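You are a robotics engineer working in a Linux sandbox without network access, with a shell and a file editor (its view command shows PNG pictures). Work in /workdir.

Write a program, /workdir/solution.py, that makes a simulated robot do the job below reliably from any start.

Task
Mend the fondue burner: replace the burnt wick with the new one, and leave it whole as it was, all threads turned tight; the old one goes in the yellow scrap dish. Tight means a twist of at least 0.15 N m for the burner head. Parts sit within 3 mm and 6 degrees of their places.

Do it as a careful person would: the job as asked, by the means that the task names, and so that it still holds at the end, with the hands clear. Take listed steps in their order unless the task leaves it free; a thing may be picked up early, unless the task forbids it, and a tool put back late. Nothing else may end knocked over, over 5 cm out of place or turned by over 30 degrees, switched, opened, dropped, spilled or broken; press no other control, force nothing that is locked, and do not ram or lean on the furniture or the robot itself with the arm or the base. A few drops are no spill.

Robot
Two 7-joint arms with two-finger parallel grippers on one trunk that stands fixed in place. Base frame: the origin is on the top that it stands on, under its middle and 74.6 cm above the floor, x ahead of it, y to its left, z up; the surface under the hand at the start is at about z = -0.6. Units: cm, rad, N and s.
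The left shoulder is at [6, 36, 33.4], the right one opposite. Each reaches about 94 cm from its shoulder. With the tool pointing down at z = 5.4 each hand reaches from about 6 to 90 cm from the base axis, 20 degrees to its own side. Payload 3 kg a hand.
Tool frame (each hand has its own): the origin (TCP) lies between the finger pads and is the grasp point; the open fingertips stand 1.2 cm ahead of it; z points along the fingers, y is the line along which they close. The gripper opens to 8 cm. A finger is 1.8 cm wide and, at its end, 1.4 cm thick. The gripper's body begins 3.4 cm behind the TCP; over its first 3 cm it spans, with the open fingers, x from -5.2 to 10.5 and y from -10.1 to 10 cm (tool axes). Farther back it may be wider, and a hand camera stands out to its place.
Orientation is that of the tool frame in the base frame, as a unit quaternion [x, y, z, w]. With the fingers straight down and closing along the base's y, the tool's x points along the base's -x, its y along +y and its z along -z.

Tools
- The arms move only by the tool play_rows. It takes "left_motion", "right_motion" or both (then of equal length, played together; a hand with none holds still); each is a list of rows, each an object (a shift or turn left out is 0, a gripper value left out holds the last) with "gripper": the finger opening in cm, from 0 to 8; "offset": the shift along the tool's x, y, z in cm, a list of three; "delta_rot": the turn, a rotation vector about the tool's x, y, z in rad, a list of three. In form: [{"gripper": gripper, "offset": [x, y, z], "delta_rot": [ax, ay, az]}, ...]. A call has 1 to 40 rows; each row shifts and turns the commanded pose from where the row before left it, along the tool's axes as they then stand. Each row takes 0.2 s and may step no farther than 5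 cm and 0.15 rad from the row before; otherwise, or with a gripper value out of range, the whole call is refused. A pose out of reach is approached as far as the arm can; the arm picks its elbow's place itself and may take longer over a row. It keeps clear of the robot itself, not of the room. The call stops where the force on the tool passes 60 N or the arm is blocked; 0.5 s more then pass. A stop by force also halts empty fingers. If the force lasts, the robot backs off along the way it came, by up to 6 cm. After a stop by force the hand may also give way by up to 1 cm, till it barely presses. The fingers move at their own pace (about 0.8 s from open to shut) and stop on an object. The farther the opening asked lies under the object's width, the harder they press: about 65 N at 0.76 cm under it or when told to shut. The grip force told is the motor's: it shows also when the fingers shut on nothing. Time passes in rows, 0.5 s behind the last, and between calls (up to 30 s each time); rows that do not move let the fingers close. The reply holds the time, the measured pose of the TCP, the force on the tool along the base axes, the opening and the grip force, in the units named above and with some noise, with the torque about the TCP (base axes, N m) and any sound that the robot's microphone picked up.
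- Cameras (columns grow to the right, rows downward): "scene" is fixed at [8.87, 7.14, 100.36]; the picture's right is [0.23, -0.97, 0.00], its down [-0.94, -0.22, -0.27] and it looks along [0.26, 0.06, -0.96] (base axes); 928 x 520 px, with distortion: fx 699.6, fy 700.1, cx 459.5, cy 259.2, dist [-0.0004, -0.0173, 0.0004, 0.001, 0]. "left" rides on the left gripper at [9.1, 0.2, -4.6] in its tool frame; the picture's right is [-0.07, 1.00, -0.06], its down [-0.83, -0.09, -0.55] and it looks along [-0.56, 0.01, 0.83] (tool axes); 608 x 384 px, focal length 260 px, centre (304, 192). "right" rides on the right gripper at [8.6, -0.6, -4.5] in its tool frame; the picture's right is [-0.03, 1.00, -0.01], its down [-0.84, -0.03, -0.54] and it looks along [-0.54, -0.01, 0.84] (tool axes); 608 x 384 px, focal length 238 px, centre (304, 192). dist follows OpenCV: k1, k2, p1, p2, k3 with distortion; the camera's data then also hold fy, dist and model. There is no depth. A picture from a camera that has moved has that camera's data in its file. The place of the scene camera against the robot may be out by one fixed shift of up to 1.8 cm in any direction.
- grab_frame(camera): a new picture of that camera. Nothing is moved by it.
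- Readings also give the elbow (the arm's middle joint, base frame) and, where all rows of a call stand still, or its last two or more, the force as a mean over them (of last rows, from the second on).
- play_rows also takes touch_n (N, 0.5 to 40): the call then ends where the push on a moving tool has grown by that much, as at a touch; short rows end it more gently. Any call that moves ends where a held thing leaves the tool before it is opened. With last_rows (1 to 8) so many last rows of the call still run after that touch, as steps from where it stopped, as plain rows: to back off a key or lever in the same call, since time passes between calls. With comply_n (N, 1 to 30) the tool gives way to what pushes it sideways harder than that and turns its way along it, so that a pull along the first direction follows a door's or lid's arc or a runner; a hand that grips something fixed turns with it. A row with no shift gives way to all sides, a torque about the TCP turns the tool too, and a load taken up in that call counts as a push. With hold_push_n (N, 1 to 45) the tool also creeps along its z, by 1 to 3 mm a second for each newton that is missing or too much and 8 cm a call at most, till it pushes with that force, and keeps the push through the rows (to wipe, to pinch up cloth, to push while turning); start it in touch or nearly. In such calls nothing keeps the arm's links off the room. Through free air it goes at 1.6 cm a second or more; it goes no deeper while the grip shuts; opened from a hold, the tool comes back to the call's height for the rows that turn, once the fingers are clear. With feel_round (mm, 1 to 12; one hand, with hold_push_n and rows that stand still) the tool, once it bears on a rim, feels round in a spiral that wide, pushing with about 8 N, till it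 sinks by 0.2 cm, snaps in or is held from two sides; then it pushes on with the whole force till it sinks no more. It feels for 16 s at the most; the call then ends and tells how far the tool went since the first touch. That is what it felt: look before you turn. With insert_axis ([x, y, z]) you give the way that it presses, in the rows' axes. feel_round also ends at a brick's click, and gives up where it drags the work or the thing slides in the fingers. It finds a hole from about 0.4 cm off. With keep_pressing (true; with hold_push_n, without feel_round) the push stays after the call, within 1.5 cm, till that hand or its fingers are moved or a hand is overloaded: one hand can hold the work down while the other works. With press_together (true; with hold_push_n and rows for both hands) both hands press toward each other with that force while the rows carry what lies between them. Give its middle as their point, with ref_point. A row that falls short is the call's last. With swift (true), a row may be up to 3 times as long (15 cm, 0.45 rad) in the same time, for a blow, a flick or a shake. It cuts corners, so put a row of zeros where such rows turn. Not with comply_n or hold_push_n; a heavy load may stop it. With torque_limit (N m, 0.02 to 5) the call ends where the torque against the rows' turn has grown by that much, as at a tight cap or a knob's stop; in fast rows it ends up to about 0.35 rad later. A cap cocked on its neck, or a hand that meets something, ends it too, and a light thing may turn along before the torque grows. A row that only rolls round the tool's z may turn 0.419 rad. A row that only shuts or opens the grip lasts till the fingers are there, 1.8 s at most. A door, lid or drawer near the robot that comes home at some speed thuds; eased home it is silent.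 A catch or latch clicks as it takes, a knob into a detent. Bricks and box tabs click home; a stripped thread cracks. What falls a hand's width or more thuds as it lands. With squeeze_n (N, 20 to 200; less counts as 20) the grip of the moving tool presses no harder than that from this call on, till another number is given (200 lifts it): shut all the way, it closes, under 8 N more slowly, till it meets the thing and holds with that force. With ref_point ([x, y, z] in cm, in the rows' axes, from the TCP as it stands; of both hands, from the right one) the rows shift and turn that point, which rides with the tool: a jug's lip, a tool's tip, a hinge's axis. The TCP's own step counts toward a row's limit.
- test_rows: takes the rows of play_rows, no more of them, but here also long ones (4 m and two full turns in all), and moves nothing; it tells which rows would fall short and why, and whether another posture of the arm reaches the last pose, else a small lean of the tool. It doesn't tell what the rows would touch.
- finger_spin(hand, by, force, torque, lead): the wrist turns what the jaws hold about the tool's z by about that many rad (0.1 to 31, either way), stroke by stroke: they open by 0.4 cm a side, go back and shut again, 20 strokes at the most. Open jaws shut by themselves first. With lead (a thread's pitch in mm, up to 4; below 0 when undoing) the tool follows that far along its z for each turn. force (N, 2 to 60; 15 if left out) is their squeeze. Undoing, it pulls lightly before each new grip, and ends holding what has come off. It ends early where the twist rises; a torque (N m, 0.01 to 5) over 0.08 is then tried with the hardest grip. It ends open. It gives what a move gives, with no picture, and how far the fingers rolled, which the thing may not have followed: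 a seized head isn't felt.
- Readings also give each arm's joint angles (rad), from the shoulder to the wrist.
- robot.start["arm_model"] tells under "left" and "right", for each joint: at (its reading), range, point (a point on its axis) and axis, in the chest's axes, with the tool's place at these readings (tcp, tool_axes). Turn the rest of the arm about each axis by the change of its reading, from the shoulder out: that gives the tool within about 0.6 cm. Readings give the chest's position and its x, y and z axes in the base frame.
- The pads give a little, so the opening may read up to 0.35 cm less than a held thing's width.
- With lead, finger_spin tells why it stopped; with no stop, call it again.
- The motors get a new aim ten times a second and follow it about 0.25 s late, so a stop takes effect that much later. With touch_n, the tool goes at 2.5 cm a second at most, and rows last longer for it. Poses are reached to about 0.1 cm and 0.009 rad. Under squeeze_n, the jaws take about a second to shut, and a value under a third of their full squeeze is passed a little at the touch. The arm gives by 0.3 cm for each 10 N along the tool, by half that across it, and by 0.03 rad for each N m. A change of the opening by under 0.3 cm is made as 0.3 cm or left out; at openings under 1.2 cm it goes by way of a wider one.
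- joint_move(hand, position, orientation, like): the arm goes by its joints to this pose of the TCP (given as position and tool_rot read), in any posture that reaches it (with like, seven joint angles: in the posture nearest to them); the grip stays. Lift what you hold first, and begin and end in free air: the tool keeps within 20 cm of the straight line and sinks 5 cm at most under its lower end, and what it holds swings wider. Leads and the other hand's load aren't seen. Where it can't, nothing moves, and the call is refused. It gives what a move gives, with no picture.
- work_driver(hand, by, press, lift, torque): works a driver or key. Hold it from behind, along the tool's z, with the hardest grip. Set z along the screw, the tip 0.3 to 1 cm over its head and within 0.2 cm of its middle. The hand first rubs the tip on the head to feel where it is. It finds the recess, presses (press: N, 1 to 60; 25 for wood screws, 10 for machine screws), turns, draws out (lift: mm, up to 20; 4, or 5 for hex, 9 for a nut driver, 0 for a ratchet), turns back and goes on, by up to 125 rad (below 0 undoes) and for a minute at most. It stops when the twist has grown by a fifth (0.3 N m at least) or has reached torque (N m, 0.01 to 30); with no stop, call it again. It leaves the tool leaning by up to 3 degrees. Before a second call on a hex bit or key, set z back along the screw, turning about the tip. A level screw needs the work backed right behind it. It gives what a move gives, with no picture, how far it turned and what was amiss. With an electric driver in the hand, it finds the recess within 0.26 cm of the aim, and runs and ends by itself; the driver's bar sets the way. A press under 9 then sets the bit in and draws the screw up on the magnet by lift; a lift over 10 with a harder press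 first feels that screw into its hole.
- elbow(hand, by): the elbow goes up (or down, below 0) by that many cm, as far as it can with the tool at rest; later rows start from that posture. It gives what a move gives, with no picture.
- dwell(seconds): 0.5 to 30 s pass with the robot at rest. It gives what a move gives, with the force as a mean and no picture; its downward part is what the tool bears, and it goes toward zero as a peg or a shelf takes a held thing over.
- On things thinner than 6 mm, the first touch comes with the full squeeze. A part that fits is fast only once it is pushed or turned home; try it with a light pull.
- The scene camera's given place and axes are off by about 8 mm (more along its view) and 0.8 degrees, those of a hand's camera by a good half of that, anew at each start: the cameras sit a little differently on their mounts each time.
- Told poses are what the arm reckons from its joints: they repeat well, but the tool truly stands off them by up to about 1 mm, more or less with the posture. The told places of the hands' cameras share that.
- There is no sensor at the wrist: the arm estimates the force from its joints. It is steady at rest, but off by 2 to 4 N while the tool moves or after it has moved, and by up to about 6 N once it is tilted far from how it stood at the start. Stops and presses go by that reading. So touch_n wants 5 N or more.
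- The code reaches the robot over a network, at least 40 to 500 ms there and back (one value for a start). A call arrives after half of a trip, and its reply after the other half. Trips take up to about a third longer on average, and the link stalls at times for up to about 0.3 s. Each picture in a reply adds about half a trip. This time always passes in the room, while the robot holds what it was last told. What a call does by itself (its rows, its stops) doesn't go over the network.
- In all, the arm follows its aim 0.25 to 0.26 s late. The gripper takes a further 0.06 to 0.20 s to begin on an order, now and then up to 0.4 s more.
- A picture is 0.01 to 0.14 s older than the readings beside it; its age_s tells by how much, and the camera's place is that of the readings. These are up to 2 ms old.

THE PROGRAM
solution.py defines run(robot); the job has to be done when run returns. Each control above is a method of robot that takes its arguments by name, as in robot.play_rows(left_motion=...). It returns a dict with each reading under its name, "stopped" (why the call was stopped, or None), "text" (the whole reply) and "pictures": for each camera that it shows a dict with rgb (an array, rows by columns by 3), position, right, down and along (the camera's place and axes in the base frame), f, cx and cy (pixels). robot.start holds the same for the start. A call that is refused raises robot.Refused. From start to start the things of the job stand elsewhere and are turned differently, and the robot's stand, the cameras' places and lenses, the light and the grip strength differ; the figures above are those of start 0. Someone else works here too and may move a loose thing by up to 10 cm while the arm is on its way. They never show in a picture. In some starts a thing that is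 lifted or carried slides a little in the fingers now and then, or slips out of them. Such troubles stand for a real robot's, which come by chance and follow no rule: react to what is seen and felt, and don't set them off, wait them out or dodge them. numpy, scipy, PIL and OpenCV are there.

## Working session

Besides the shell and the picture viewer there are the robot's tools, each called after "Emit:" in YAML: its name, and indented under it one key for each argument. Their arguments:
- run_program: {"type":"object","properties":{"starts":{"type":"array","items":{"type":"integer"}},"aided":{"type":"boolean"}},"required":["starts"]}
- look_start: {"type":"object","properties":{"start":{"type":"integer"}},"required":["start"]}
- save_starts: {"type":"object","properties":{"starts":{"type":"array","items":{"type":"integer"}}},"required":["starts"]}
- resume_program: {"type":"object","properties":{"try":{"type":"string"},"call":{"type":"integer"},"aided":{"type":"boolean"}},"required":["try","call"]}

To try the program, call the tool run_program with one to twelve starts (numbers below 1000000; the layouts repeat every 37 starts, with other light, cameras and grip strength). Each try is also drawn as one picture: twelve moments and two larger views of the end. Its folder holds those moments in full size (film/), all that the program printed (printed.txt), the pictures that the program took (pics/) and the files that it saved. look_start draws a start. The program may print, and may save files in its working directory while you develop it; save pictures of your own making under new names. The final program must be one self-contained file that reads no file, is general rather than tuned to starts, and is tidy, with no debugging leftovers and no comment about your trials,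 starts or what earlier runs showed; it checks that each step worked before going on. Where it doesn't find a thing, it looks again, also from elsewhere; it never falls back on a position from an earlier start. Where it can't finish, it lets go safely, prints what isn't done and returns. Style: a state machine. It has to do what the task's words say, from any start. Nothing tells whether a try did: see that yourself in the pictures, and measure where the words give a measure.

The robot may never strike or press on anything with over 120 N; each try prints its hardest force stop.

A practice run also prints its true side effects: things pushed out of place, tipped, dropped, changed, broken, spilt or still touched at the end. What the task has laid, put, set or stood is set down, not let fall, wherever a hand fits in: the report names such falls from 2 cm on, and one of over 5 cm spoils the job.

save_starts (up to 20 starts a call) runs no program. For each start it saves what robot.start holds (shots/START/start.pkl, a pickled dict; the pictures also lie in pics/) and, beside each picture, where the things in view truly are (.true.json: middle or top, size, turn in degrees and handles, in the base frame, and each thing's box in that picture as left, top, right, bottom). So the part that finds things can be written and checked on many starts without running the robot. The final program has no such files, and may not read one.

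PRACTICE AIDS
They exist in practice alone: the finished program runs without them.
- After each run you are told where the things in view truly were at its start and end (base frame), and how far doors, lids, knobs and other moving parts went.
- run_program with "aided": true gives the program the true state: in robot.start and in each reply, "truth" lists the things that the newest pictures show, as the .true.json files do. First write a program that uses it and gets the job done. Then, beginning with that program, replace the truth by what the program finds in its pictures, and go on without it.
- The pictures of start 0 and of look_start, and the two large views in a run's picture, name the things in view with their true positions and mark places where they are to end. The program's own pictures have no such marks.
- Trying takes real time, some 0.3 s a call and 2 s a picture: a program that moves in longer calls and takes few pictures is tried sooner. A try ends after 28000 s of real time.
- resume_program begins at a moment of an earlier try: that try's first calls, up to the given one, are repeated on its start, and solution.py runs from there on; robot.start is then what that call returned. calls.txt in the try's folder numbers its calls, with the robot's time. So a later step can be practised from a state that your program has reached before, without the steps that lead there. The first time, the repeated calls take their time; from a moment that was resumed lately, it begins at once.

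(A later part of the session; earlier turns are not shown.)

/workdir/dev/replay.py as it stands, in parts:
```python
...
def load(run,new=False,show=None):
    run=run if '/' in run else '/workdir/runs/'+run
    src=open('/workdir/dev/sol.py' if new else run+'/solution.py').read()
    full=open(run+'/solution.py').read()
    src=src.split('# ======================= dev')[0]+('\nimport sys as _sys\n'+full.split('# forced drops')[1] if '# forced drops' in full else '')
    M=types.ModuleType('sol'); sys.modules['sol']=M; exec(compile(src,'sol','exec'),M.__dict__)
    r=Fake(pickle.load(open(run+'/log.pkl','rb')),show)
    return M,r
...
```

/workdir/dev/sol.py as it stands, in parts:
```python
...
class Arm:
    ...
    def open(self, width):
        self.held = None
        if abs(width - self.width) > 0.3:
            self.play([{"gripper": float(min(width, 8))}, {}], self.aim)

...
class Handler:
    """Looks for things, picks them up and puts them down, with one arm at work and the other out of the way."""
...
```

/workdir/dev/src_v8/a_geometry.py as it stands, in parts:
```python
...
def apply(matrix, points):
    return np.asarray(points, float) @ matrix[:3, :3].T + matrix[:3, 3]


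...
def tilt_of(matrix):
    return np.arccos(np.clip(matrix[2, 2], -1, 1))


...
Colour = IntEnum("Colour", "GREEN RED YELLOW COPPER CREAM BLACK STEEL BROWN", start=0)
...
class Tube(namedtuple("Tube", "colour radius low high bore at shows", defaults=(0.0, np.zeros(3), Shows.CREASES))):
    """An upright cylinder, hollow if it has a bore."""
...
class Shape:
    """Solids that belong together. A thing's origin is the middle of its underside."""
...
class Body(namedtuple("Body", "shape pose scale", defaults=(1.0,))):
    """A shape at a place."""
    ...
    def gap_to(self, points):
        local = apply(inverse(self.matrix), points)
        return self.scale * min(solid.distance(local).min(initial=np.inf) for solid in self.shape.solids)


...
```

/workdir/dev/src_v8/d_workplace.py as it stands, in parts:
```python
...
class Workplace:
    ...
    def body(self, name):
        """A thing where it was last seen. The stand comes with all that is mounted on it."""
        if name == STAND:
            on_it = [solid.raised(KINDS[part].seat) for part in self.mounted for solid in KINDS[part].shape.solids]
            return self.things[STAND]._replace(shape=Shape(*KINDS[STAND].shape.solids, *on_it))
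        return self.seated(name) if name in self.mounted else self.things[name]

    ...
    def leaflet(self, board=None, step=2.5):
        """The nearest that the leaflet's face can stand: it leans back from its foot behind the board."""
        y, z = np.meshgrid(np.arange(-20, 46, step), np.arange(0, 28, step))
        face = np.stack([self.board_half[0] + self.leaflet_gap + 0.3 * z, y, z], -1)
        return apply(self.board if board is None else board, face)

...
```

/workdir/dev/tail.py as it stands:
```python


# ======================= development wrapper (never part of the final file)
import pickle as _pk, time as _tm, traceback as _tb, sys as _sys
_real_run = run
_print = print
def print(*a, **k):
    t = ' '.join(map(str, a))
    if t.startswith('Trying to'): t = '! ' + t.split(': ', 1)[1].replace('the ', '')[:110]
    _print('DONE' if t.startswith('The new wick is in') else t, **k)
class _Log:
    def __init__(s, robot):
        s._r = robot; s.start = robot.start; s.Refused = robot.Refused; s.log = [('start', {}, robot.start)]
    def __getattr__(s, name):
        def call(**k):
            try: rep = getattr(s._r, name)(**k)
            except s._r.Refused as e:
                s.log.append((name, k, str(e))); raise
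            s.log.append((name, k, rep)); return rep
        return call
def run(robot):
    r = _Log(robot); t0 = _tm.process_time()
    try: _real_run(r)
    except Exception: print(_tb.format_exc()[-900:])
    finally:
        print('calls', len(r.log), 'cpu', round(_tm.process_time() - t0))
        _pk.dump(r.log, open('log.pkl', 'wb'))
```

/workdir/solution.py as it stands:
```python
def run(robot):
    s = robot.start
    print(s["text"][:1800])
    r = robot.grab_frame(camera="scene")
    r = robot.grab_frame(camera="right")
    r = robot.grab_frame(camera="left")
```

Emit:
resume_program:
  try: "062_start202"
  call: 288

```text
start 202: the program ran to its end; ended at 488 s after 3 calls; force stops 0; side effects: fb base is still touched; picture: runs/064_start202/film.png
truly, at the start (base frame, cm): new wick middle [13.3, 24.5, 1.6], turned -154.0 degrees; snuffer middle [31.0, 9.1, 7.6], turned -82.0 degrees; pot support middle [32.2, 9.3, 10.0], turned -82.0 degrees; burner head middle [31.0, 9.1, 5.1], turned -82.0 degrees; yellow scrap dish top [29.2, 27.0, 1.1], turned -172.0 degrees; fondue burner leaflet middle [57.9, 17.5, 12.8], turned -79.0 degrees; burner stand middle [31.0, 9.1, 5.6], turned -82.0 degrees; scrap dish middle [29.2, 27.0, 1.7], turned 8.0 degrees; green work board middle [31.0, 9.1, 0.1], turned -82.0 degrees
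truly, at the end (base frame, cm): new wick middle [13.3, 24.5, 1.6], turned -155.0 degrees; snuffer middle [22.4, -2.2, 2.1], turned -129.0 degrees; pot support middle [36.4, -14.5, 1.3], turned -90.0 degrees; burner head middle [27.9, -5.6, 2.6], turned -176.0 degrees; burnt wick middle [29.2, 27.1, 2.5], turned -70.0 degrees; yellow scrap dish top [29.2, 27.1, 1.1], turned -172.0 degrees; scrap dish middle [29.2, 27.1, 1.7], turned 8.0 degrees; burner stand middle [31.0, 9.1, 5.6], turned -82.0 degrees; green work board middle [31.0, 9.2, 0.1], turned -82.0 degrees; fondue burner leaflet middle [57.9, 17.5, 12.8], turned -79.0 degrees
t: 487.5
left_position: [38.4, 55.9, 44.01]
left_tool_rot: [0.126, 0.992, -0.002, 0.001]
left_ft_force: [0.9, 0.4, 0.0]
left_wrist_torque: [0.05, 0.03, 0.01]
left_width: 8.01
left_grip_force: 0.0
left_joint angles: [-0.138, -0.606, -0.326, 2.34, -0.182, 1.384, -0.628]
left_elbow: [-5.81, 37.0, 63.81]
right_position: [13.13, 22.29, 7.07]
right_tool_rot: [0.248, 0.895, 0.293, -0.227]
right_ft_force: [0.7, -1.7, 2.3]
right_wrist_torque: [0.21, 0.01, 0.06]
right_width: 4.81
right_grip_force: 0.0
right_joint angles: [0.387, 1.004, 0.848, 1.974, -2.414, 0.003, -2.527]
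right_elbow: [31.11, -19.1, 45.8]
right joints allow a turn about the tool's z of: [5.411, -1.571]
the right forearm leant on something, up to 61 N
chest position: [-0.0, 0.02, 33.4]
chest axes: [[1.0, 0.0, 0.0001], [0.0, 1.0, 0.0], [-0.0001, 0.0, 1.0]]
hardest press of base, trunk or arm so far: 47 N
stops so far: 2
stopped in row 14 (right hand): the arm was blocked; the commanded pose is now the measured one
```

```bash
cd /workdir && cat > dev/leans.py <<'E'
import sys,glob,pickle,re,numpy as np
for pre in sys.argv[1:]:
  for d in sorted(glob.glob(f'/workdir/runs/{pre}*')):
    try: log=pickle.load(open(d+'/log.pkl','rb'))
    except Exception: continue
    out=[];hard=None
    for i,(n,k,r) in enumerate(log):
        if isinstance(r,str) or n in('test_rows','grab_frame'): continue
        for l in r['text'].split('\n'):
            if 'leant' in l or 'struck' in l or 'bumped' in l:
                h='left' if 'left' in l else 'right'
                out.append(f"   {i} {n} {l} at {r[h+'_position']} j {r[h+'_joint angles']}")
            if l.startswith('hardest press'): hard=l
    print(d.split('/')[-1],hard or '', end='\n' if (out or hard) else ' ')
    for o in out: print(o)
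E
python dev/leans.py 04 05 06 | cut -c1-420; cat src/b_things.py
```

```text
040_start105  040_start109  040_start114  040_start115  040_start116  040_start117  040_start118  040_start119  040_start120  040_start121  040_start122  040_start123  045_start14 
   389 play_rows the right forearm leant on something, up to 14 N at [28.11, 11.57, 4.96] j [2.176, 0.799, -0.805, 2.466, 0.283, -0.161, 0.974]
   390 play_rows the right forearm leant on something, up to 8 N at [28.12, 11.57, 4.96] j [2.176, 0.799, -0.805, 2.466, 0.283, -0.161, 0.974]
045_start2  045_start20  045_start26  045_start31  045_start9  048_start11  048_start26  048_start31  048_start7  049_start124  049_start125  049_start126  049_start127  049_start128  049_start129  049_start130  049_start131 
   11 play_rows the right upper arm leant on something, up to 5 N at [34.91, -16.36, 23.89] j [0.614, -0.534, 0.07, 2.896, -0.382, 0.689, -1.705]
049_start132  049_start133  049_start134  049_start135  050_start16  050_start18  050_start19  050_start20  050_start26  050_start9  052_start141  053_start141  054_start111  054_start122  054_start131  054_start141  055_start148  055_start149  055_start150  055_start151  055_start152  055_start153  055_start154  055_start155  055_start156  055_start157  055_start158  055_start159  056_start158  057_start159  058_sta
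   299 play_rows the right upper arm leant on something, up to 5 N at [37.97, -20.64, 14.98] j [0.44, -0.202, 0.009, 2.866, 0.007, 0.48, -1.634]
058_start168  058_start169  058_start170  058_start171  060_start182  061_start182  061_start184  061_start185  061_start186  061_start187  061_start188  061_start189  061_start190  061_start191  061_start192  061_start193  061_start194  063_start202 
   268 play_rows the right forearm leant on something, up to 4 N at [13.21, 21.82, 5.75] j [0.407, 1.007, 0.843, 1.96, -2.597, 0.023, -2.314]
   272 play_rows the right forearm leant on something, up to 13 N at [25.12, 9.12, 14.36] j [0.04, 0.295, 1.052, 2.482, -0.246, 0.457, -2.039]
063_start205 
   17 play_rows the right upper arm leant on something, up to 10 N at [37.49, -17.49, 23.81] j [0.572, -0.424, -0.045, 2.773, -0.023, 0.787, -2.183]
   20 play_rows the right upper arm leant on something, up to 13 N at [58.07, -32.85, 17.04] j [0.265, 0.171, -0.202, 2.318, 0.058, 0.656, -1.375]
# ---------------------------------------------------------------- the things of the job
# These are proportions; the true size is measured at each start.

def all_round(count):
    return [pose(axes=turn(2 * np.pi * k / count * UP)) for k in range(count)]


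POSTS = [apply(frame, (6.85, 0, 0)) for frame in all_round(3)]
PLATE = Tube(Colour.RED, 8.05, 0, 0.95)
SHORTEST_THREAD, LONGEST_THREAD = 0.25, 0.6
THREAD_PITCH = 0.3
DISH_FLOOR = 0.4
BOARD_THICKNESS = 1.15
BOARD_RIM = 1.0
FINGERTIP = 1.2

# grip: where the TCP holds it; width and opening: of the jaws, shut on it and round it; seat: its height in the
# burner; period: the turn after which it looks the same (0 if round); two_way: either end may be up.
Kind = namedtuple("Kind", "shape period seat grip width opening squeeze two_way", defaults=(None,) * 5 + (False,))

STAND, SUPPORT, SNUFFER, HEAD = "burner stand", "pot support", "snuffer", "burner head"
OLD_WICK, NEW_WICK, DISH = "burnt wick", "new wick", "scrap dish"


def wick(colour):
    return Kind(Shape(Tube(colour, 1.51, 0, 1, shows=Shows.OUTLINE), Tube(colour, 1.7, 0.24, 2.73, shows=Shows.OUTLINE),
                      Tube(colour, 1.58, 2, 2.9)),
                period=0, seat=1.91, grip=(0, 0, 2.95), width=3.33, opening=4.8, squeeze=20, two_way=True)


KINDS = {
    STAND: Kind(Shape(PLATE, Tube(Colour.RED, 2.04, 0.95, 2.45, shows=Shows.NO_EDGES),
                      Tube(Colour.STEEL, 2.04, 2.45, 3.47, 1.8),
                      *(Tube(Colour.BLACK, 0.56, 0.95, 8.49, at=post) for post in POSTS),
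                      *(Tube(Colour.STEEL, 0.38, 8.49, 9.53, at=post, shows=Shows.NO_EDGES) for post in POSTS)),
                period=THIRD),
    SUPPORT: Kind(Shape(Tube(Colour.BLACK, 5.5, 0, 1.13, 4.755), Tube(Colour.BLACK, 1.2, 0, 1.13),
                        *(Tube(Colour.BLACK, 0.9, 0, 1.13, 0.5, post) for post in POSTS),
                        *(Bar(Colour.BLACK, (0.8, -0.45, 0.05), (6, 0.45, 1.08), frame) for frame in all_round(3))),
                  period=THIRD, seat=8.49, grip=(2.6, 0, 1.35), width=0.93, opening=2.6, squeeze=200),
    SNUFFER: Kind(Shape(Tube(Colour.STEEL, 1.68, 0, 1.06, 1.45), Tube(Colour.STEEL, 1.62, 1, 1.25),
                        Tube(Colour.BROWN, 0.69, 1.25, 2.64, shows=Shows.OUTLINE)),
                  period=0, seat=5.43, grip=(0, 0, 2.78), width=1.31, opening=3.2, squeeze=30),
    HEAD: Kind(Shape(Tube(Colour.COPPER, 2.485, 0, 2.735, 2.1), Tube(Colour.COPPER, 2.3, 2.6, 2.955),
                     Tube(Colour.COPPER, 1.29, 2.8, 3.49), Tube(Colour.COPPER, 1.05, 3.4, 3.7, 1.01)),
               period=0, seat=2.48, grip=(0, 0, 4.22), width=2.52, opening=3.8, squeeze=200),
    OLD_WICK: wick(Colour.BLACK),
    NEW_WICK: wick(Colour.CREAM),
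    DISH: Kind(Shape(Bar(Colour.YELLOW, (-4.3, -4.3, 0), (4.3, 4.3, DISH_FLOOR), shows=Shows.NO_EDGES),
                     *(Bar(Colour.YELLOW, (4.3, -4.2, 0), (4.7, 4.2, 2.1), frame, Shows.OUTLINE)
                       for frame in all_round(4))),
               period=np.pi / 2),
}

TRUNK = Shape(Tube(Colour.BLACK, 7, 0, 20, 6))
PALM = Shape(Bar(Colour.STEEL, (-2.1, -10.1, -10), (2.1, 10.1, -3.4)),
             Bar(Colour.STEEL, (-3.3, -10.5, -11), (3.3, 10.5, -6.4)),
             Bar(Colour.STEEL, (0, -3, -11), (7.3, 3, -3.4)),
             Bar(Colour.STEEL, (-5.2, -3, -11), (9, 3, -4.45)),
             Bar(Colour.STEEL, (6.5, -5, -11), (10.6, 5, -5.7)),
             Tube(Colour.STEEL, 6, -30, -9))


@lru_cache
def fingers(width):
    inner = width / 2
    return Shape(*(Bar(colour, low, high, frame) for frame in all_round(2) for colour, low, high in (
        (Colour.BLACK, (-0.85, inner, -0.6), (0.85, inner + 0.96, FINGERTIP)),
        (Colour.STEEL, (-0.9, inner + 0.96, -0.6), (0.9, inner + 1.4, FINGERTIP)),
        (Colour.STEEL, (-1, inner + 0.2, -2), (1, inner + 2.4, -0.6)),
        (Colour.STEEL, (-1, inner + 0.2, -3.4), (1, inner + 3.2, -2)))))
```

View /workdir/runs/064_start202/film.png

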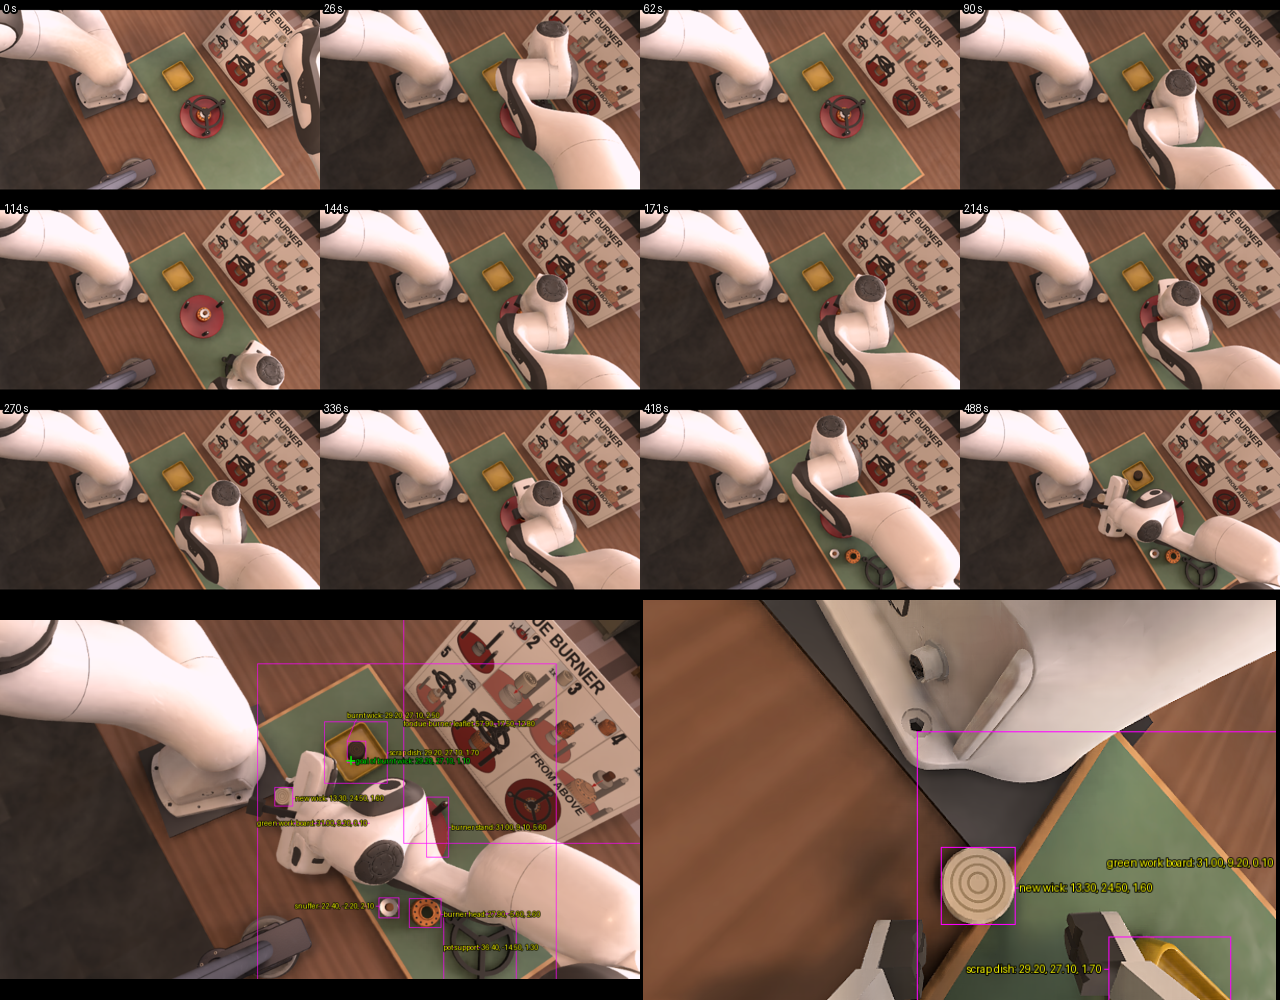

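```bash
cd /workdir && ./build.sh && sed -n 60,200p src/a_geometry.py; grep -n "def obstacles" -A22 src/d_workplace.py; grep -n "def measure_leaflet" -A28 src/d_workplace.py; sed -n 60,100p dev/replay.py
```

```text
1887 solution.py


def backed_off(tool, distance):
    return tool @ pose(-distance * UP)


def heading(angle):
    return np.array([np.cos(angle), np.sin(angle), 0.0])


def bearing(vector):
    return np.arctan2(vector[1], vector[0])


def yaw_of(matrix):
    return bearing(matrix[:3, 0])


def wrap(angle, period=2 * np.pi):
    return (angle + period / 2) % period - period / 2


def tilt_of(matrix):
    return np.arccos(np.clip(matrix[2, 2], -1, 1))


def swing(start, end):
    """The shortest turn, as a rotation vector, that takes one unit vector to another."""
    axis = np.cross(start, end)
    sine = np.linalg.norm(axis)
    axis = axis / sine if sine > 1e-9 else np.array([1.0, 0.0, 0.0])
    return axis * np.arctan2(sine, start @ end)


def apart(first, second):
    """The distance and the angle between two poses."""
    between = inverse(first) @ second
    return np.linalg.norm(between[:3, 3]), np.linalg.norm(rotvec_of(between[:3, :3]))


def flat_distance(first, second):
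    return np.linalg.norm(np.asarray(first)[..., :2] - np.asarray(second)[..., :2], axis=-1)


def flat_grid(half_x, half_y, step):
    """Points of the plane z = 0 round the origin."""
    xs, ys = (step * np.arange(-int(half / step), int(half / step) + 1) for half in (half_x, half_y))
    return np.array([(x, y, 0.0) for x in xs for y in ys])


# ---------------------------------------------------------------- shapes

Colour = IntEnum("Colour", "GREEN RED YELLOW COPPER CREAM BLACK STEEL BROWN", start=0)
Shows = IntEnum("Shows", "NO_EDGES OUTLINE CREASES", start=0)  # which edges of a solid can be told in a picture


def slab(origin, rays, low, high):
    """Where rays enter and leave the space between two parallel planes."""
    rays = np.where(np.abs(rays) < 1e-9, 1e-9, rays)
    first, second = (low - origin) / rays, (high - origin) / rays
    return np.minimum(first, second), np.maximum(first, second)


def outside_by(beyond):
    """A signed distance, from how far points lie beyond each pair of faces."""
    return np.linalg.norm(np.maximum(beyond, 0), axis=1) + np.minimum(beyond.max(1), 0)


class Tube(namedtuple("Tube", "colour radius low high bore at shows", defaults=(0.0, np.zeros(3), Shows.CREASES))):
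    """An upright cylinder, hollow if it has a bore."""

    def raised(self, by):
        return self._replace(low=self.low + by, high=self.high + by)

    def ring(self, radius, z):
        angles = np.linspace(0, 2 * np.pi, 16 if radius < 1 else 40 if radius < 3.5 else 90, endpoint=False)
        radial = np.stack([np.cos(angles), np.sin(angles), 0 * angles], 1)
        return self.at + radius * radial + z * UP, np.stack([-radial[:, 1], radial[:, 0], 0 * angles], 1)

    def edges(self, eye):
        """Points and tangents of the rims and of the two flanks as seen from the eye."""
        pieces = [self.ring(r, z) for r in (self.radius, self.bore) if r for z in (self.low, self.high)]
        distance = flat_distance(eye, self.at)
        if distance > self.radius:
            count = 14 if self.high - self.low > 1.9 else 5
            heights = np.linspace(self.low, self.high, count + 2)[1:-1, None] * UP
            for side in (-1, 1):
                radial = heading(bearing(eye - self.at) + side * np.arccos(self.radius / distance))
                pieces.append((self.at + self.radius * radial + heights, np.tile(UP, (count, 1))))
        return pieces

    def surface(self):
        heights = np.linspace(self.low, self.high, int(self.high - self.low) + 2)
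        radii = np.arange(self.radius, self.bore, -1.0)[1:]
        return np.vstack([self.ring(self.radius, z)[0][::2] for z in heights]
                         + [self.ring(r, self.high)[0][::3] for r in radii])

    def hit(self, origin, rays, shrink):
        """How far along each ray the tube begins; inf where it is missed."""
        offset = (origin - self.at)[:2]
        a = np.maximum(rays[:, 0] ** 2 + rays[:, 1] ** 2, 1e-12)
        b = rays[:, :2] @ offset

        def within(radius):
            root = np.sqrt(np.maximum(b * b - a * (offset @ offset - radius ** 2), 0))
            return (-b - root) / a, (-b + root) / a

        near, far = slab(origin[2], rays[:, 2], self.low + shrink, self.high - shrink)
        wall_in, wall_out = within(self.radius - shrink)
        near, far = np.maximum(near, wall_in), np.minimum(far, wall_out)
        if self.bore:
            bore_in, bore_out = within(self.bore + shrink)
            near = np.where((bore_in <= near) & (near < bore_out), bore_out, near)
        return np.where((near < far) & (near > 0), near, np.inf)

    def distance(self, points):
        radial, z = flat_distance(points, self.at), points[:, 2]
        wall = np.maximum(radial - self.radius, self.bore - radial) if self.bore else radial - self.radius
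        return outside_by(np.stack([wall, np.maximum(self.low - z, z - self.high)], 1))


class Bar(namedtuple("Bar", "colour low high frame shows", defaults=(np.eye(4), Shows.CREASES))):
    """A box between two corners, in a frame of its own."""

    def raised(self, by):
        return self._replace(frame=shifted(self.frame, by * UP))

    def at_shares(self, shares):
        return apply(self.frame, self.low + shares * np.subtract(self.high, self.low))

    def edges(self, eye=None):
        pieces = []
        for axis in range(3):
            along = np.linspace(0.12, 0.88, 12 if self.high[axis] - self.low[axis] > 2.8 else 4)
            shares = np.roll(list(product(along, (0, 1), (0, 1))), axis, axis=1)
            pieces.append((self.at_shares(shares), np.tile(self.frame[:3, axis], (len(shares), 1))))
        return pieces

    def surface(self):
        counts = (np.subtract(self.high, self.low) / 1.2).astype(int) + 2
        return self.at_shares(np.array(list(product(*(np.linspace(0, 1, count) for count in counts)))))
125:    def obstacles(self, but):
126-        bodies = [self.things[name]._replace(shape=KINDS[name].shape) for name in self.things if name != but]
127-        bodies += [self.seated(name) for name in self.mounted if name != but]
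128-        return np.vstack([body.points for body in bodies] + [self.leaflet().reshape(-1, 3), TRUNK.points])
129-
130-    def free_spots(self, name):
131-        """Places on the board where a part can wait, and how awkward each is."""
132-        radius = KINDS[name].shape.radius
133-        spots = self.board_points(margin=radius + 2)
134-        cost = flat_distance(spots, self.things[STAND].position)
135-        cost += 4 * np.maximum(apply(inverse(self.board), spots)[:, 0] - 4, 0)
136-        cost += 2 * np.maximum(TRUNK.radius + 15 - flat_distance(spots, np.zeros(3)), 0)
137-        for other, body in self.things.items():
138-            if other != name:
139-                gap = flat_distance(spots, body.position) - body.shape.radius - radius
140-                cost += np.where(gap < 1, np.inf, 5 * np.maximum(max(radius, 4.5 if other == STAND else 3) - gap, 0))
141-                cost += 1.5 * np.maximum(12 - gap, 0) * (other in (DISH, NEW_WICK))
142-        return spots[np.isfinite(cost)], cost[np.isfinite(cost)]
143-
144-    def on_burner(self, name):
145-        return flat_distance(self.body(name).position, self.things[STAND].position) < 1
146-
147-    def has_tumbled(self, name):
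215:    def measure_leaflet(self, views):
216-        """See how far behind the board the first paper shows."""
217-        gaps = np.arange(LEAST_LEAFLET_GAP, 7, 0.25)
218-        strip = apply(self.board, [[(self.board_half[0] + gap + 0.5, y, -BOARD_THICKNESS) for y in range(-15, 40)]
219-                                   for gap in gaps])
220-        votes = np.sum([view.shows(Colour.CREAM, view.camera.project(strip)) for view in views], axis=0)
221-        self.leaflet_gap = gaps[np.argmax(np.sum(votes > 1, axis=1) >= 4)]
222-
223-    def ways_to_rest(self, name, spot, fallen):
224-        kind, from_stand = KINDS[name], spot - self.things[STAND].position
225-        upright = ways_to_stand(kind, yaw_of(self.things[name].pose) if name in self.things else 0)
226-        if fallen and not kind.period:
227-            return upright + ways_to_tumble(kind)
228-        if fallen and name == SUPPORT and 1 < np.linalg.norm(from_stand[:2]) < 13:
229-            return upright + [lean @ axes for lean in ways_to_lean(bearing(from_stand)) for axes in upright]
230-        return upright
231-
232-    def sightings(self, name, view, round_about, reach, fallen=True):
233-        """The places within reach of a point where the picture looks most like the thing, the best first."""
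234-        kind, others = KINDS[name], self.all_but(name)
235-        shape = self.body(name).shape if name == STAND else kind.shape
236-        scale = 1.0 if name == DISH else self.things[STAND].scale
237-        colours = np.unique([solid.colour for solid in kind.shape.solids])[:, None]
238-        spots = [(self.ground(tile, name), False) for tile in round_about + flat_grid(reach, reach, TILE)]
239-        spots += [(self.seated(name).position + rise * UP, True) for rise in (0, 1.2) if kind.seat and fallen]
240-        offsets, found = flat_grid(TILE / 2, TILE / 2, 0.5), []
241-        for spot, on_seat in spots:
242-            if view.shows(colours, view.camera.project(spot + offsets + UP), leftover=True).mean() < 0.02:
243-                continue
    opt=lambda k,d=None:[int(x) for x in a[a.index(k)+1].split(',')] if k in a else d
    M,r=load(sys.argv[1],'-new' in a,opt('-c')); rng=opt('-m',[0,-1]); pics=opt('-p',[]); ims=[]
    on=lambda:rng[0]<=r.i<=rng[1]
    if '-c' in a or '-m' in a: r.upto=max(rng[1],opt('-c',[0,0])[1])
    M.print=lambda *x:print('   >>>',r.i,*x)
    om=M.Workplace.match
    def match(s,name,views,body,*x,**k):
        merit,b=om(s,name,views,body,*x,**k)
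        if on():
            sc=M.fit(views,b,s.all_but(name),M.spreads((1e-3,)*3,(0,0,0)),M.FROM_AFAR[-1:]).score
            print('  ',r.i,'match',name,len(views),'merit %.2f edge %.2f like'%(merit,sc),np.array([M.likeness(v,b,s.all_but(name))[0] for v in views]),err(M,r,name,b))
        if r.i in pics: ims.append(overlay(M,views[-1],b,s.all_but(name)))
        return merit,b
    M.Workplace.match=match
    oh=M.Handler.check_hold
    def hold(s,view,*x,**k):
        n=s.arm.held; before=s.place.things[n]; out=oh(s,view,*x,**k); b=s.place.things[n]
        if on(): print('  ',r.i,'hold',n,'edge %.2f'%M.fit([view],b,s.place.all_but(n),M.spreads((1e-3,)*3,(0,0,0)),M.FROM_AFAR[-1:]).score,'was',err(M,r,n,before),'now',err(M,r,n,b))
        if r.i in pics: ims.append(overlay(M,view,b,s.place.all_but(n)))
        return out
    M.Handler.check_hold=hold
    oc=M.Handler.calibrate
    def cal(s):
        oc(s)
        if on(): print('  ',r.i,'calib',s.arm.side,s.arm.camera_error*[1,1,1,100,100,100,100],'scale %.3f'%s.place.things[M.STAND].scale,err(M,r,M.STAND,s.place.things[M.STAND]),'z %.2f'%s.place.board[2,3],'half',s.place.board_half)
    M.Handler.calibrate=cal
    try: M.run(r)
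    except End as e: print(e)
    if ims:
        ims=ims[:6]
        while len(ims)%2 and len(ims)>1: ims.append(ims[0]*0)
        cv2.imwrite('/workdir/pics/m.png',np.vstack([np.hstack(ims[i:i+2]) for i in range(0,len(ims),2)]))
if __name__=='__main__': main()
```

```bash
cd /workdir && python - <<'E'
import pickle,numpy as np
np.set_printoptions(suppress=True,precision=2,linewidth=200)
log=pickle.load(open('runs/063_start205/log.pkl','rb'))
m=log[0][2]['arm_model']['right']
for k,v in m.items(): print(k,np.array(v).tolist())
for run,rng in (('063_start205',range(1,24)),('049_start131',range(7,14)),('058_start167',range(294,302))):
    log=pickle.load(open(f'runs/{run}/log.pkl','rb')); print(run)
    for i in rng:
        n,k,r=log[i]
        if n in('play_rows','joint_move') and not isinstance(r,str) and 'left_motion' not in k: print(i,n,r['right_position'],r['right_joint angles'],r['right_elbow'],[l for l in r['text'].split('\n') if 'leant' in l])
E
```

```text
at [-0.05323, -0.58591, -0.03072, 2.56075, -0.0185, 1.1664, -0.07138]
range [[-2.86234, 2.86234], [-1.72788, 1.72788], [-2.86234, 2.86234], [0.10472, 3.03687], [-2.86234, 2.86234], [-0.57596, 3.12414], [-3.64774, 2.07694]]
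point [[6.0, -36.0, 0.0], [6.0, -36.0, 0.0], [-11.45, -35.07, 26.33], [-4.6, -35.69, 30.89], [33.84, -38.6, 23.37], [33.84, -38.6, 23.37], [42.62, -39.23, 12.68]]
axis [[0.0, 0.0, 1.0], [0.0532, 0.9986, 0.0], [-0.5522, 0.0294, 0.8332], [0.0788, 0.9967, 0.017], [0.9171, -0.0658, -0.3933], [0.0716, 0.9974, 0.0001], [0.0002, 0.0001, -1.0]]
slides [False, False, False, False, False, False, False]
tcp [42.62, -39.23, 2.68]
tool_axes [[-1.0, 0.0002, -0.0002], [0.0002, 1.0, 0.0001], [0.0002, 0.0001, -1.0]]
063_start205
3 play_rows [42.57, -39.23, 43.98] [-0.052, -0.611, -0.028, 2.377, -0.016, 1.375, -0.072] [-5.4, -35.6, 64.0] []
4 play_rows [38.35, -55.86, 44.01] [-0.127, -0.611, -0.33, 2.344, -0.19, 1.384, -0.613] [-6.0, -37.21, 63.82] []
7 play_rows [38.38, -55.83, 44.01] [-0.127, -0.611, -0.328, 2.344, -0.19, 1.384, -0.611] [-6.01, -37.09, 63.81] []
8 play_rows [37.44, -17.46, 43.99] [0.417, -0.62, 0.089, 2.381, 0.054, 1.381, -0.852] [-5.0, -40.09, 63.88] []
9 play_rows [39.24, -10.34, 29.64] [0.415, -0.209, 0.302, 2.358, -0.12, 1.229, -0.572] [6.1, -33.3, 65.99] []
11 play_rows [43.14, -17.87, 23.89] [0.215, -0.124, 0.185, 2.429, 0.173, 1.114, 0.367] [9.72, -33.6, 65.8] []
13 play_rows [39.91, -14.83, 17.25] [0.314, -0.017, 0.271, 2.508, -0.084, 0.944, -0.19] [12.3, -31.59, 65.1] []
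15 play_rows [37.51, -17.52, 17.77] [0.478, -0.264, 0.056, 2.824, 0.038, 0.579, -1.628] [5.6, -35.7, 66.1] []
17 play_rows [37.49, -17.49, 23.81] [0.572, -0.424, -0.045, 2.773, -0.023, 0.787, -2.183] [1.6, -39.3, 65.59] ['the right upper arm leant on something, up to 10 N']
20 play_rows [58.07, -32.85, 17.04] [0.265, 0.171, -0.202, 2.318, 0.058, 0.656, -1.375] [19.32, -34.1, 63.19] ['the right upper arm leant on something, up to 13 N']
22 play_rows [57.93, -32.83, 44.06] [0.258, -0.136, -0.185, 1.944, -0.024, 1.332, -1.316] [9.98, -36.48, 65.81] []
23 play_rows [38.4, -55.87, 44.01] [-0.126, -0.606, -0.332, 2.339, -0.188, 1.389, -0.616] [-5.8, -37.21, 63.8] []
049_start131
7 play_rows [38.41, -55.85, 44.01] [-0.094, -0.614, -0.354, 2.34, -0.206, 1.389, -0.602] [-6.1, -37.71, 63.7] []
8 play_rows [40.0, -18.97, 43.98] [0.41, -0.569, 0.045, 2.346, 0.021, 1.365, -0.819] [-3.41, -39.71, 64.5] []
9 play_rows [42.23, -11.88, 29.63] [0.421, -0.157, 0.227, 2.307, -0.145, 1.237, -0.564] [8.02, -33.08, 65.9] []
11 play_rows [34.91, -16.36, 23.89] [0.614, -0.534, 0.07, 2.896, -0.382, 0.689, -1.705] [-1.71, -40.69, 64.8] ['the right upper arm leant on something, up to 5 N']
13 play_rows [39.99, -18.96, 17.82] [0.562, -0.22, -0.105, 2.777, -0.042, 0.583, -1.567] [7.4, -36.11, 66.01] []
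058_start167
294 play_rows [56.18, -22.55, 4.6] [0.379, 0.464, -0.101, 2.306, 0.127, 0.377, -0.522] [26.29, -28.79, 57.99] []
295 play_rows [56.18, -22.57, 3.42] [0.374, 0.496, -0.094, 2.297, 0.133, 0.354, -0.527] [27.0, -28.6, 57.29] []
296 play_rows [56.18, -22.57, 3.42] [0.374, 0.496, -0.094, 2.297, 0.133, 0.354, -0.525] [27.0, -28.6, 57.29] []
297 play_rows [56.15, -22.58, 6.75] [0.386, 0.407, -0.112, 2.32, 0.11, 0.419, -0.51] [24.91, -29.3, 59.21] []
299 play_rows [37.97, -20.64, 14.98] [0.44, -0.202, 0.009, 2.866, 0.007, 0.48, -1.634] [7.51, -35.2, 66.0] ['the right upper arm leant on something, up to 5 N']
```

```bash
cd /workdir && sed -n 200,268p src/a_geometry.py; grep -n "def leaflet" -A10 src/d_workplace.py; nproc; cat > dev/wrist.py <<'E'
import sys,glob,pickle,os,numpy as np
sys.path.insert(0,'/workdir/dev'); import replay
from scipy.spatial.transform import Rotation as R
def fk(start,h,q):
    m=start['arm_model'][h]; P=np.array(m['point'],float); A=np.array(m['axis'],float)
    for i in range(7):
        r=R.from_rotvec(A[i]*(q[i]-m['at'][i])); P[i+1:]=r.apply(P[i+1:]-P[i])+P[i] if i<6 else P[i+1:]; 
        if i<6: A[i+1:]=r.apply(A[i+1:])
    return P+start['chest position'],A
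def main(run):
    M,r=replay.load(run); M.print=lambda *x:None; out=[]; H=[]
    oi=M.Handler.__init__
    def init(s,rob): oi(s,rob); H.append(s)
    M.Handler.__init__=init
    W=M.Shape(M.Tube(M.Colour.STEEL,14.5,-26.5,-15.5))
    op=M.Arm.play
    def play(s,*a,**k):
        try: op(s,*a,**k)
        finally:
            if s.calibrated and r.i<len(r.log):
                pl=H[0].place; b=M.Body(W,s.pose)
                g=[b.gap_to(pl.body(M.STAND).points),b.gap_to(pl.leaflet().reshape(-1,3)),b.gap_to(M.TRUNK.points)]
                P,A=fk(r.start,s.side,s.joints)
                lean=[l for l in r.log[r.i][2]['text'].split('\n') if 'leant' in l]
                if min(g)<1 or lean: out.append('  %d tilt %.2f gaps stand/leaf/trunk %s centre %s to stand %.1f j5 %.2f %s'%(r.i,M.tilt_of(-s.pose),np.array(g),P[5],np.linalg.norm(pl.body(M.STAND).points-P[5],axis=1).min(),s.joints[4],lean or ''))
    M.Arm.play=play
    try: M.run(r)
    except replay.End as e: out.append(str(e))
    return run+'\n'+'\n'.join(out)
if __name__=='__main__':
    import multiprocessing as mp
    runs=[os.path.dirname(p) for pre in sys.argv[1:] for p in sorted(glob.glob(f'/workdir/runs/{pre}*/log.pkl'))]
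    with mp.Pool(min(os.cpu_count(),6),maxtasksperchild=1) as p:
        for t in p.imap(main,runs): print(t.replace('/workdir/runs/',''),flush=True)
E
OMP_NUM_THREADS=1 timeout 570 python dev/wrist.py 063 061_start18
```

```text
        return self.at_shares(np.array(list(product(*(np.linspace(0, 1, count) for count in counts)))))

    def hit(self, origin, rays, shrink):
        axes = self.frame[:3, :3]
        near, far = slab((origin - self.frame[:3, 3]) @ axes, rays @ axes,
                         np.add(self.low, shrink), np.subtract(self.high, shrink))
        near, far = near.max(1), far.min(1)
        return np.where((near < far) & (near > 0), near, np.inf)

    def distance(self, points):
        local = (points - self.frame[:3, 3]) @ self.frame[:3, :3]
        return outside_by(np.maximum(self.low - local, local - self.high))


class Shape:
    """Solids that belong together. A thing's origin is the middle of its underside."""

    def __init__(self, *solids):
        self.solids = solids
        self.points = np.vstack([solid.surface() for solid in solids])
        self.height = self.points[:, 2].max()
        self.radius = np.linalg.norm(self.points[:, :2], axis=1).max()


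class Body(namedtuple("Body", "shape pose scale", defaults=(1.0,))):
    """A shape at a place."""

    @property
    def matrix(self):
        return self.pose * [self.scale, self.scale, self.scale, 1]

    @property
    def position(self):
        return self.pose[:3, 3]

    @property
    def middle(self):
        return apply(self.matrix, self.shape.height / 2 * UP)

    @property
    def points(self):
        return apply(self.matrix, self.shape.points)

    def moved(self, motion):
        return self._replace(pose=motion @ self.pose)

    def resting_at(self, spot):
        """The same body with its middle over the spot and its lowest point level with it."""
        return self.moved(pose(spot - np.array([*self.middle[:2], self.points[:, 2].min()])))

    def gap_to(self, points):
        local = apply(inverse(self.matrix), points)
        return self.scale * min(solid.distance(local).min(initial=np.inf) for solid in self.shape.solids)


def cast(bodies, origin, rays, shrink=0.0):
    """For each ray: how far along it the first body lies, that body's number and its colour there (or -1)."""
    depth = np.full(len(rays), np.inf)
    owner, colour = np.full(len(rays), -1), np.full(len(rays), -1)
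    for number, body in enumerate(bodies):
        into = inverse(body.matrix)
        local_origin, local_rays = apply(into, origin), rays @ into[:3, :3].T
        for solid in body.shape.solids:
            reach = solid.hit(local_origin, local_rays, shrink)
            nearer = reach < depth
            depth[nearer], owner[nearer], colour[nearer] = reach[nearer], number, solid.colour
    return depth, owner, colour


114:    def leaflet(self, board=None, step=2.5):
115-        """The nearest that the leaflet's face can stand: it leans back from its foot behind the board."""
116-        y, z = np.meshgrid(np.arange(-20, 46, step), np.arange(0, 28, step))
117-        face = np.stack([self.board_half[0] + self.leaflet_gap + 0.3 * z, y, z], -1)
118-        return apply(self.board if board is None else board, face)
119-
120-    def in_work_area(self, point):
121-        """Whether a point lies on or beside the board, before the leaflet. The hands go nowhere else."""
122-        (x, y, _), (half_x, half_y) = apply(inverse(self.board), point), self.board_half
123-        return -half_x - 17 < x < half_x + self.leaflet_gap + 1.5 and abs(y) < half_y + 6
124-
--
208:    def leaflet_likeness(self, view, board):
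209-        """How much reddish print amid paper shows where the leaflet would be if the board lay this way round."""
210-        pixels = view.camera.project(self.leaflet(board, step=0.7))
211-        paper = view.shows(Colour.CREAM, pixels)
212-        ink = view.shows(Colour.RED, pixels) | view.shows(Colour.COPPER, pixels)
213-        return np.mean(ndimage.binary_closing(paper, iterations=7) & ink)
214-
215-    def measure_leaflet(self, views):
216-        """See how far behind the board the first paper shows."""
217-        gaps = np.arange(LEAST_LEAFLET_GAP, 7, 0.25)
218-        strip = apply(self.board, [[(self.board_half[0] + gap + 0.5, y, -BOARD_THICKNESS) for y in range(-15, 40)]
2
063_start202
  268 tilt 0.76 gaps stand/leaf/trunk [ 0.77 19.66 -1.34] centre [26.59 11.04 20.21] to stand 10.3 j5 -2.60 ['the right forearm leant on something, up to 4 N']
  272 tilt 0.16 gaps stand/leaf/trunk [18.15 15.09 12.07] centre [24.65 -1.94 33.92] to stand 24.1 j5 -0.25 ['the right forearm leant on something, up to 13 N']
  273 tilt 0.59 gaps stand/leaf/trunk [ 8.96 27.86 -5.48] centre [ 2.59  7.14 20.94] to stand 27.0 j5 0.84 
  274 tilt 0.59 gaps stand/leaf/trunk [ 8.5  27.65 -5.44] centre [ 2.55  7.13 20.22] to stand 26.8 j5 0.82 
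  275 tilt 0.59 gaps stand/leaf/trunk [ 6.8  26.45 -4.71] centre [ 2.92  8.63 17.88] to stand 25.3 j5 0.79 
  276 tilt 0.59 gaps stand/leaf/trunk [ 5.63 25.93 -4.15] centre [ 3.11  9.27 16.87] to stand 24.7 j5 0.78 
  277 tilt 0.59 gaps stand/leaf/trunk [ 5.63 25.93 -4.15] centre [ 3.11  9.27 16.87] to stand 24.7 j5 0.78 
  278 tilt 0.59 gaps stand/leaf/trunk [ 8.23 27.36 -5.46] centre [ 2.67  7.51 19.65] to stand 26.4 j5 0.82 
  328 tilt 0.59 gaps stand/leaf/trunk [ 9.78 28.7  -4.68] centre [ 2.28  5.64 22.28] to stand 28.3 j5 0.84 
063_start205
  20 tilt 0.00 gaps stand/leaf/trunk [22.24  9.28 46.93] centre [ 49.25 -32.98  37.78] to stand 30.1 j5 0.06 ['the right upper arm leant on something, up to 13 N']
  63 tilt 0.00 gaps stand/leaf/trunk [ 8.48 10.36 -0.61] centre [18.53  4.06 23.99] to stand 26.3 j5 -0.18 
  64 tilt 0.00 gaps stand/leaf/trunk [ 7.64 10.21 -0.56] centre [18.64  4.07 23.21] to stand 25.8 j5 -0.18 
  65 tilt 0.00 gaps stand/leaf/trunk [ 7.63 10.21 -0.55] centre [18.63  4.09 23.14] to stand 25.8 j5 -0.18 
  472 tilt 0.00 gaps stand/leaf/trunk [11.72  7.16 -1.03] centre [17.46  1.96 24.22] to stand 26.4 j5 -0.83 
  473 tilt 0.00 gaps stand/leaf/trunk [10.92  6.74 -2.2 ] centre [17.75  1.77 23.06] to stand 25.5 j5 -0.88 
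  474 tilt 0.00 gaps stand/leaf/trunk [10.93  6.74 -2.19] centre [17.79  1.78 23.06] to stand 25.4 j5 -0.88 
061_start182

061_start184

061_start185

061_start186
  232 tilt 0.00 gaps stand/leaf/trunk [10.69769506 15.92322412  0.6510924 ] centre [13.38832541  3.17963112 25.83799289] to stand 17.2 j5 -0.31 
  233 tilt 0.00 gaps stand/leaf/trunk [ 9.997564   15.63664682 -0.04720627] centre [13.56409554  3.09035576 25.15411318] to stand 16.4 j5 -0.34 
  234 tilt 0.00 gaps stand/leaf/trunk [ 9.99770761 15.67453063 -0.04706266] centre [13.61890133  3.16126892 25.18228608] to stand 16.5 j5 -0.34 
  321 tilt 0.00 gaps stand/leaf/trunk [10.48324619 15.91801321  0.51993581] centre [13.39904607  3.1341226  25.76360931] to stand 17.0 j5 -0.32 
  322 tilt 0.00 gaps stand/leaf/trunk [ 9.83324486 15.64869981 -0.12909568] centre [13.62500525  3.12342748 25.0783979 ] to stand 16.3 j5 -0.34 
  323 tilt 0.00 gaps stand/leaf/trunk [ 9.92329261 15.72490262 -0.04001778] centre [13.55194786  3.14458608 25.18733652] to stand 16.4 j5 -0.33 
  324 tilt 0.00 gaps stand/leaf/trunk [ 9.92329261 15.72490262 -0.04001778] centre [13.55194786  3.14458608 25.18733652] to stand 16.4 j5 -0.34 
061_start187

061_start188

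061_start189
  108 tilt 0.00 gaps stand/leaf/trunk [ 9.61968857 19.52476408  0.99064449] centre [20.62775822 -0.7370878  25.06516909] to stand 16.0 j5 -0.47 
  313 tilt 0.01 gaps stand/leaf/trunk [ 9.17323032 26.66284582  0.41837489] centre [15.54444536 10.48231049 24.27244647] to stand 17.2 j5 -0.80 
  314 tilt 0.01 gaps stand/leaf/trunk [ 8.1112522  26.31341307  0.45299221] centre [15.66474906 10.56006625 23.18361784] to stand 16.3 j5 -0.82 
  315 tilt 0.00 gaps stand/leaf/trunk [ 8.10669633 26.32090095  0.42777826] centre [15.66474906 10.56006625 23.18361784] to stand 16.3 j5 -0.83 
```

```bash
cd /workdir && cat dev/ed.py; cat build.sh; ls dev; grep -l "forced drops" dev/*.py; grep -h -A45 "^# forced drops" runs/050_start16/solution.py | cut -c1-200
```

```text
def sub(f,a,b):
    import glob
    f=glob.glob('/workdir/src/'+f+'*')[0] if len(f)==1 else f
    s=open(f).read(); assert s.count(a)==1,(f,a,s.count(a)); open(f,'w').write(s.replace(a,b))
def between(f,a,b,new):
    import glob
    f=glob.glob('/workdir/src/'+f+'*')[0]; s=open(f).read(); assert s.count(a)==1,(f,a); i=s.index(a); j=s.index(b,i) if b else len(s)
    open(f,'w').write(s[:i]+new+s[j:])
#!/bin/bash
cd /workdir; cat src/*.py > dev/sol.py
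if [ "$1" = final ]; then grep -v '#DEV$' dev/sol.py > solution.py; else cat dev/sol.py dev/tail.py $1 > solution.py; fi
python -m py_compile solution.py && wc -l solution.py
best.awk
cands.py
case.py
cases
cases.py
casts.py
collect.py
cols.py
dims.py
dims2.py
drop.py
e1.py
e10.py
e2.py
e3.py
e4.py
e5.py
e6.py
e7.py
e8.py
e9.py
ed.py
elbows.py
exp_loosen.py
exp_tight.py
final_v6.py
final_v7.py
final_v8.py
g1.py
g156.py
geo.py
lay.py
leans.py
lib0.py
lifts.py
loosen.py
merits.py
mont.py
olds.py
pic.py
replay.py
rises.py
short.py
snap.py
sol.py
solution_029.py
sounds.py
spins.py
src_v1
src_v2
src_v3
src_v4
src_v5
src_v6
src_v7
src_v8
survey.py
t_leaf.py
t_scene.py
tail.py
tints.py
tmp141.png
truth.py
turn.py
twists.py
views.py
w182.png
w182.py
worse.py
wrist.py
x1.py
x2.py
zoom.py
dev/drop.py
dev/replay.py
```

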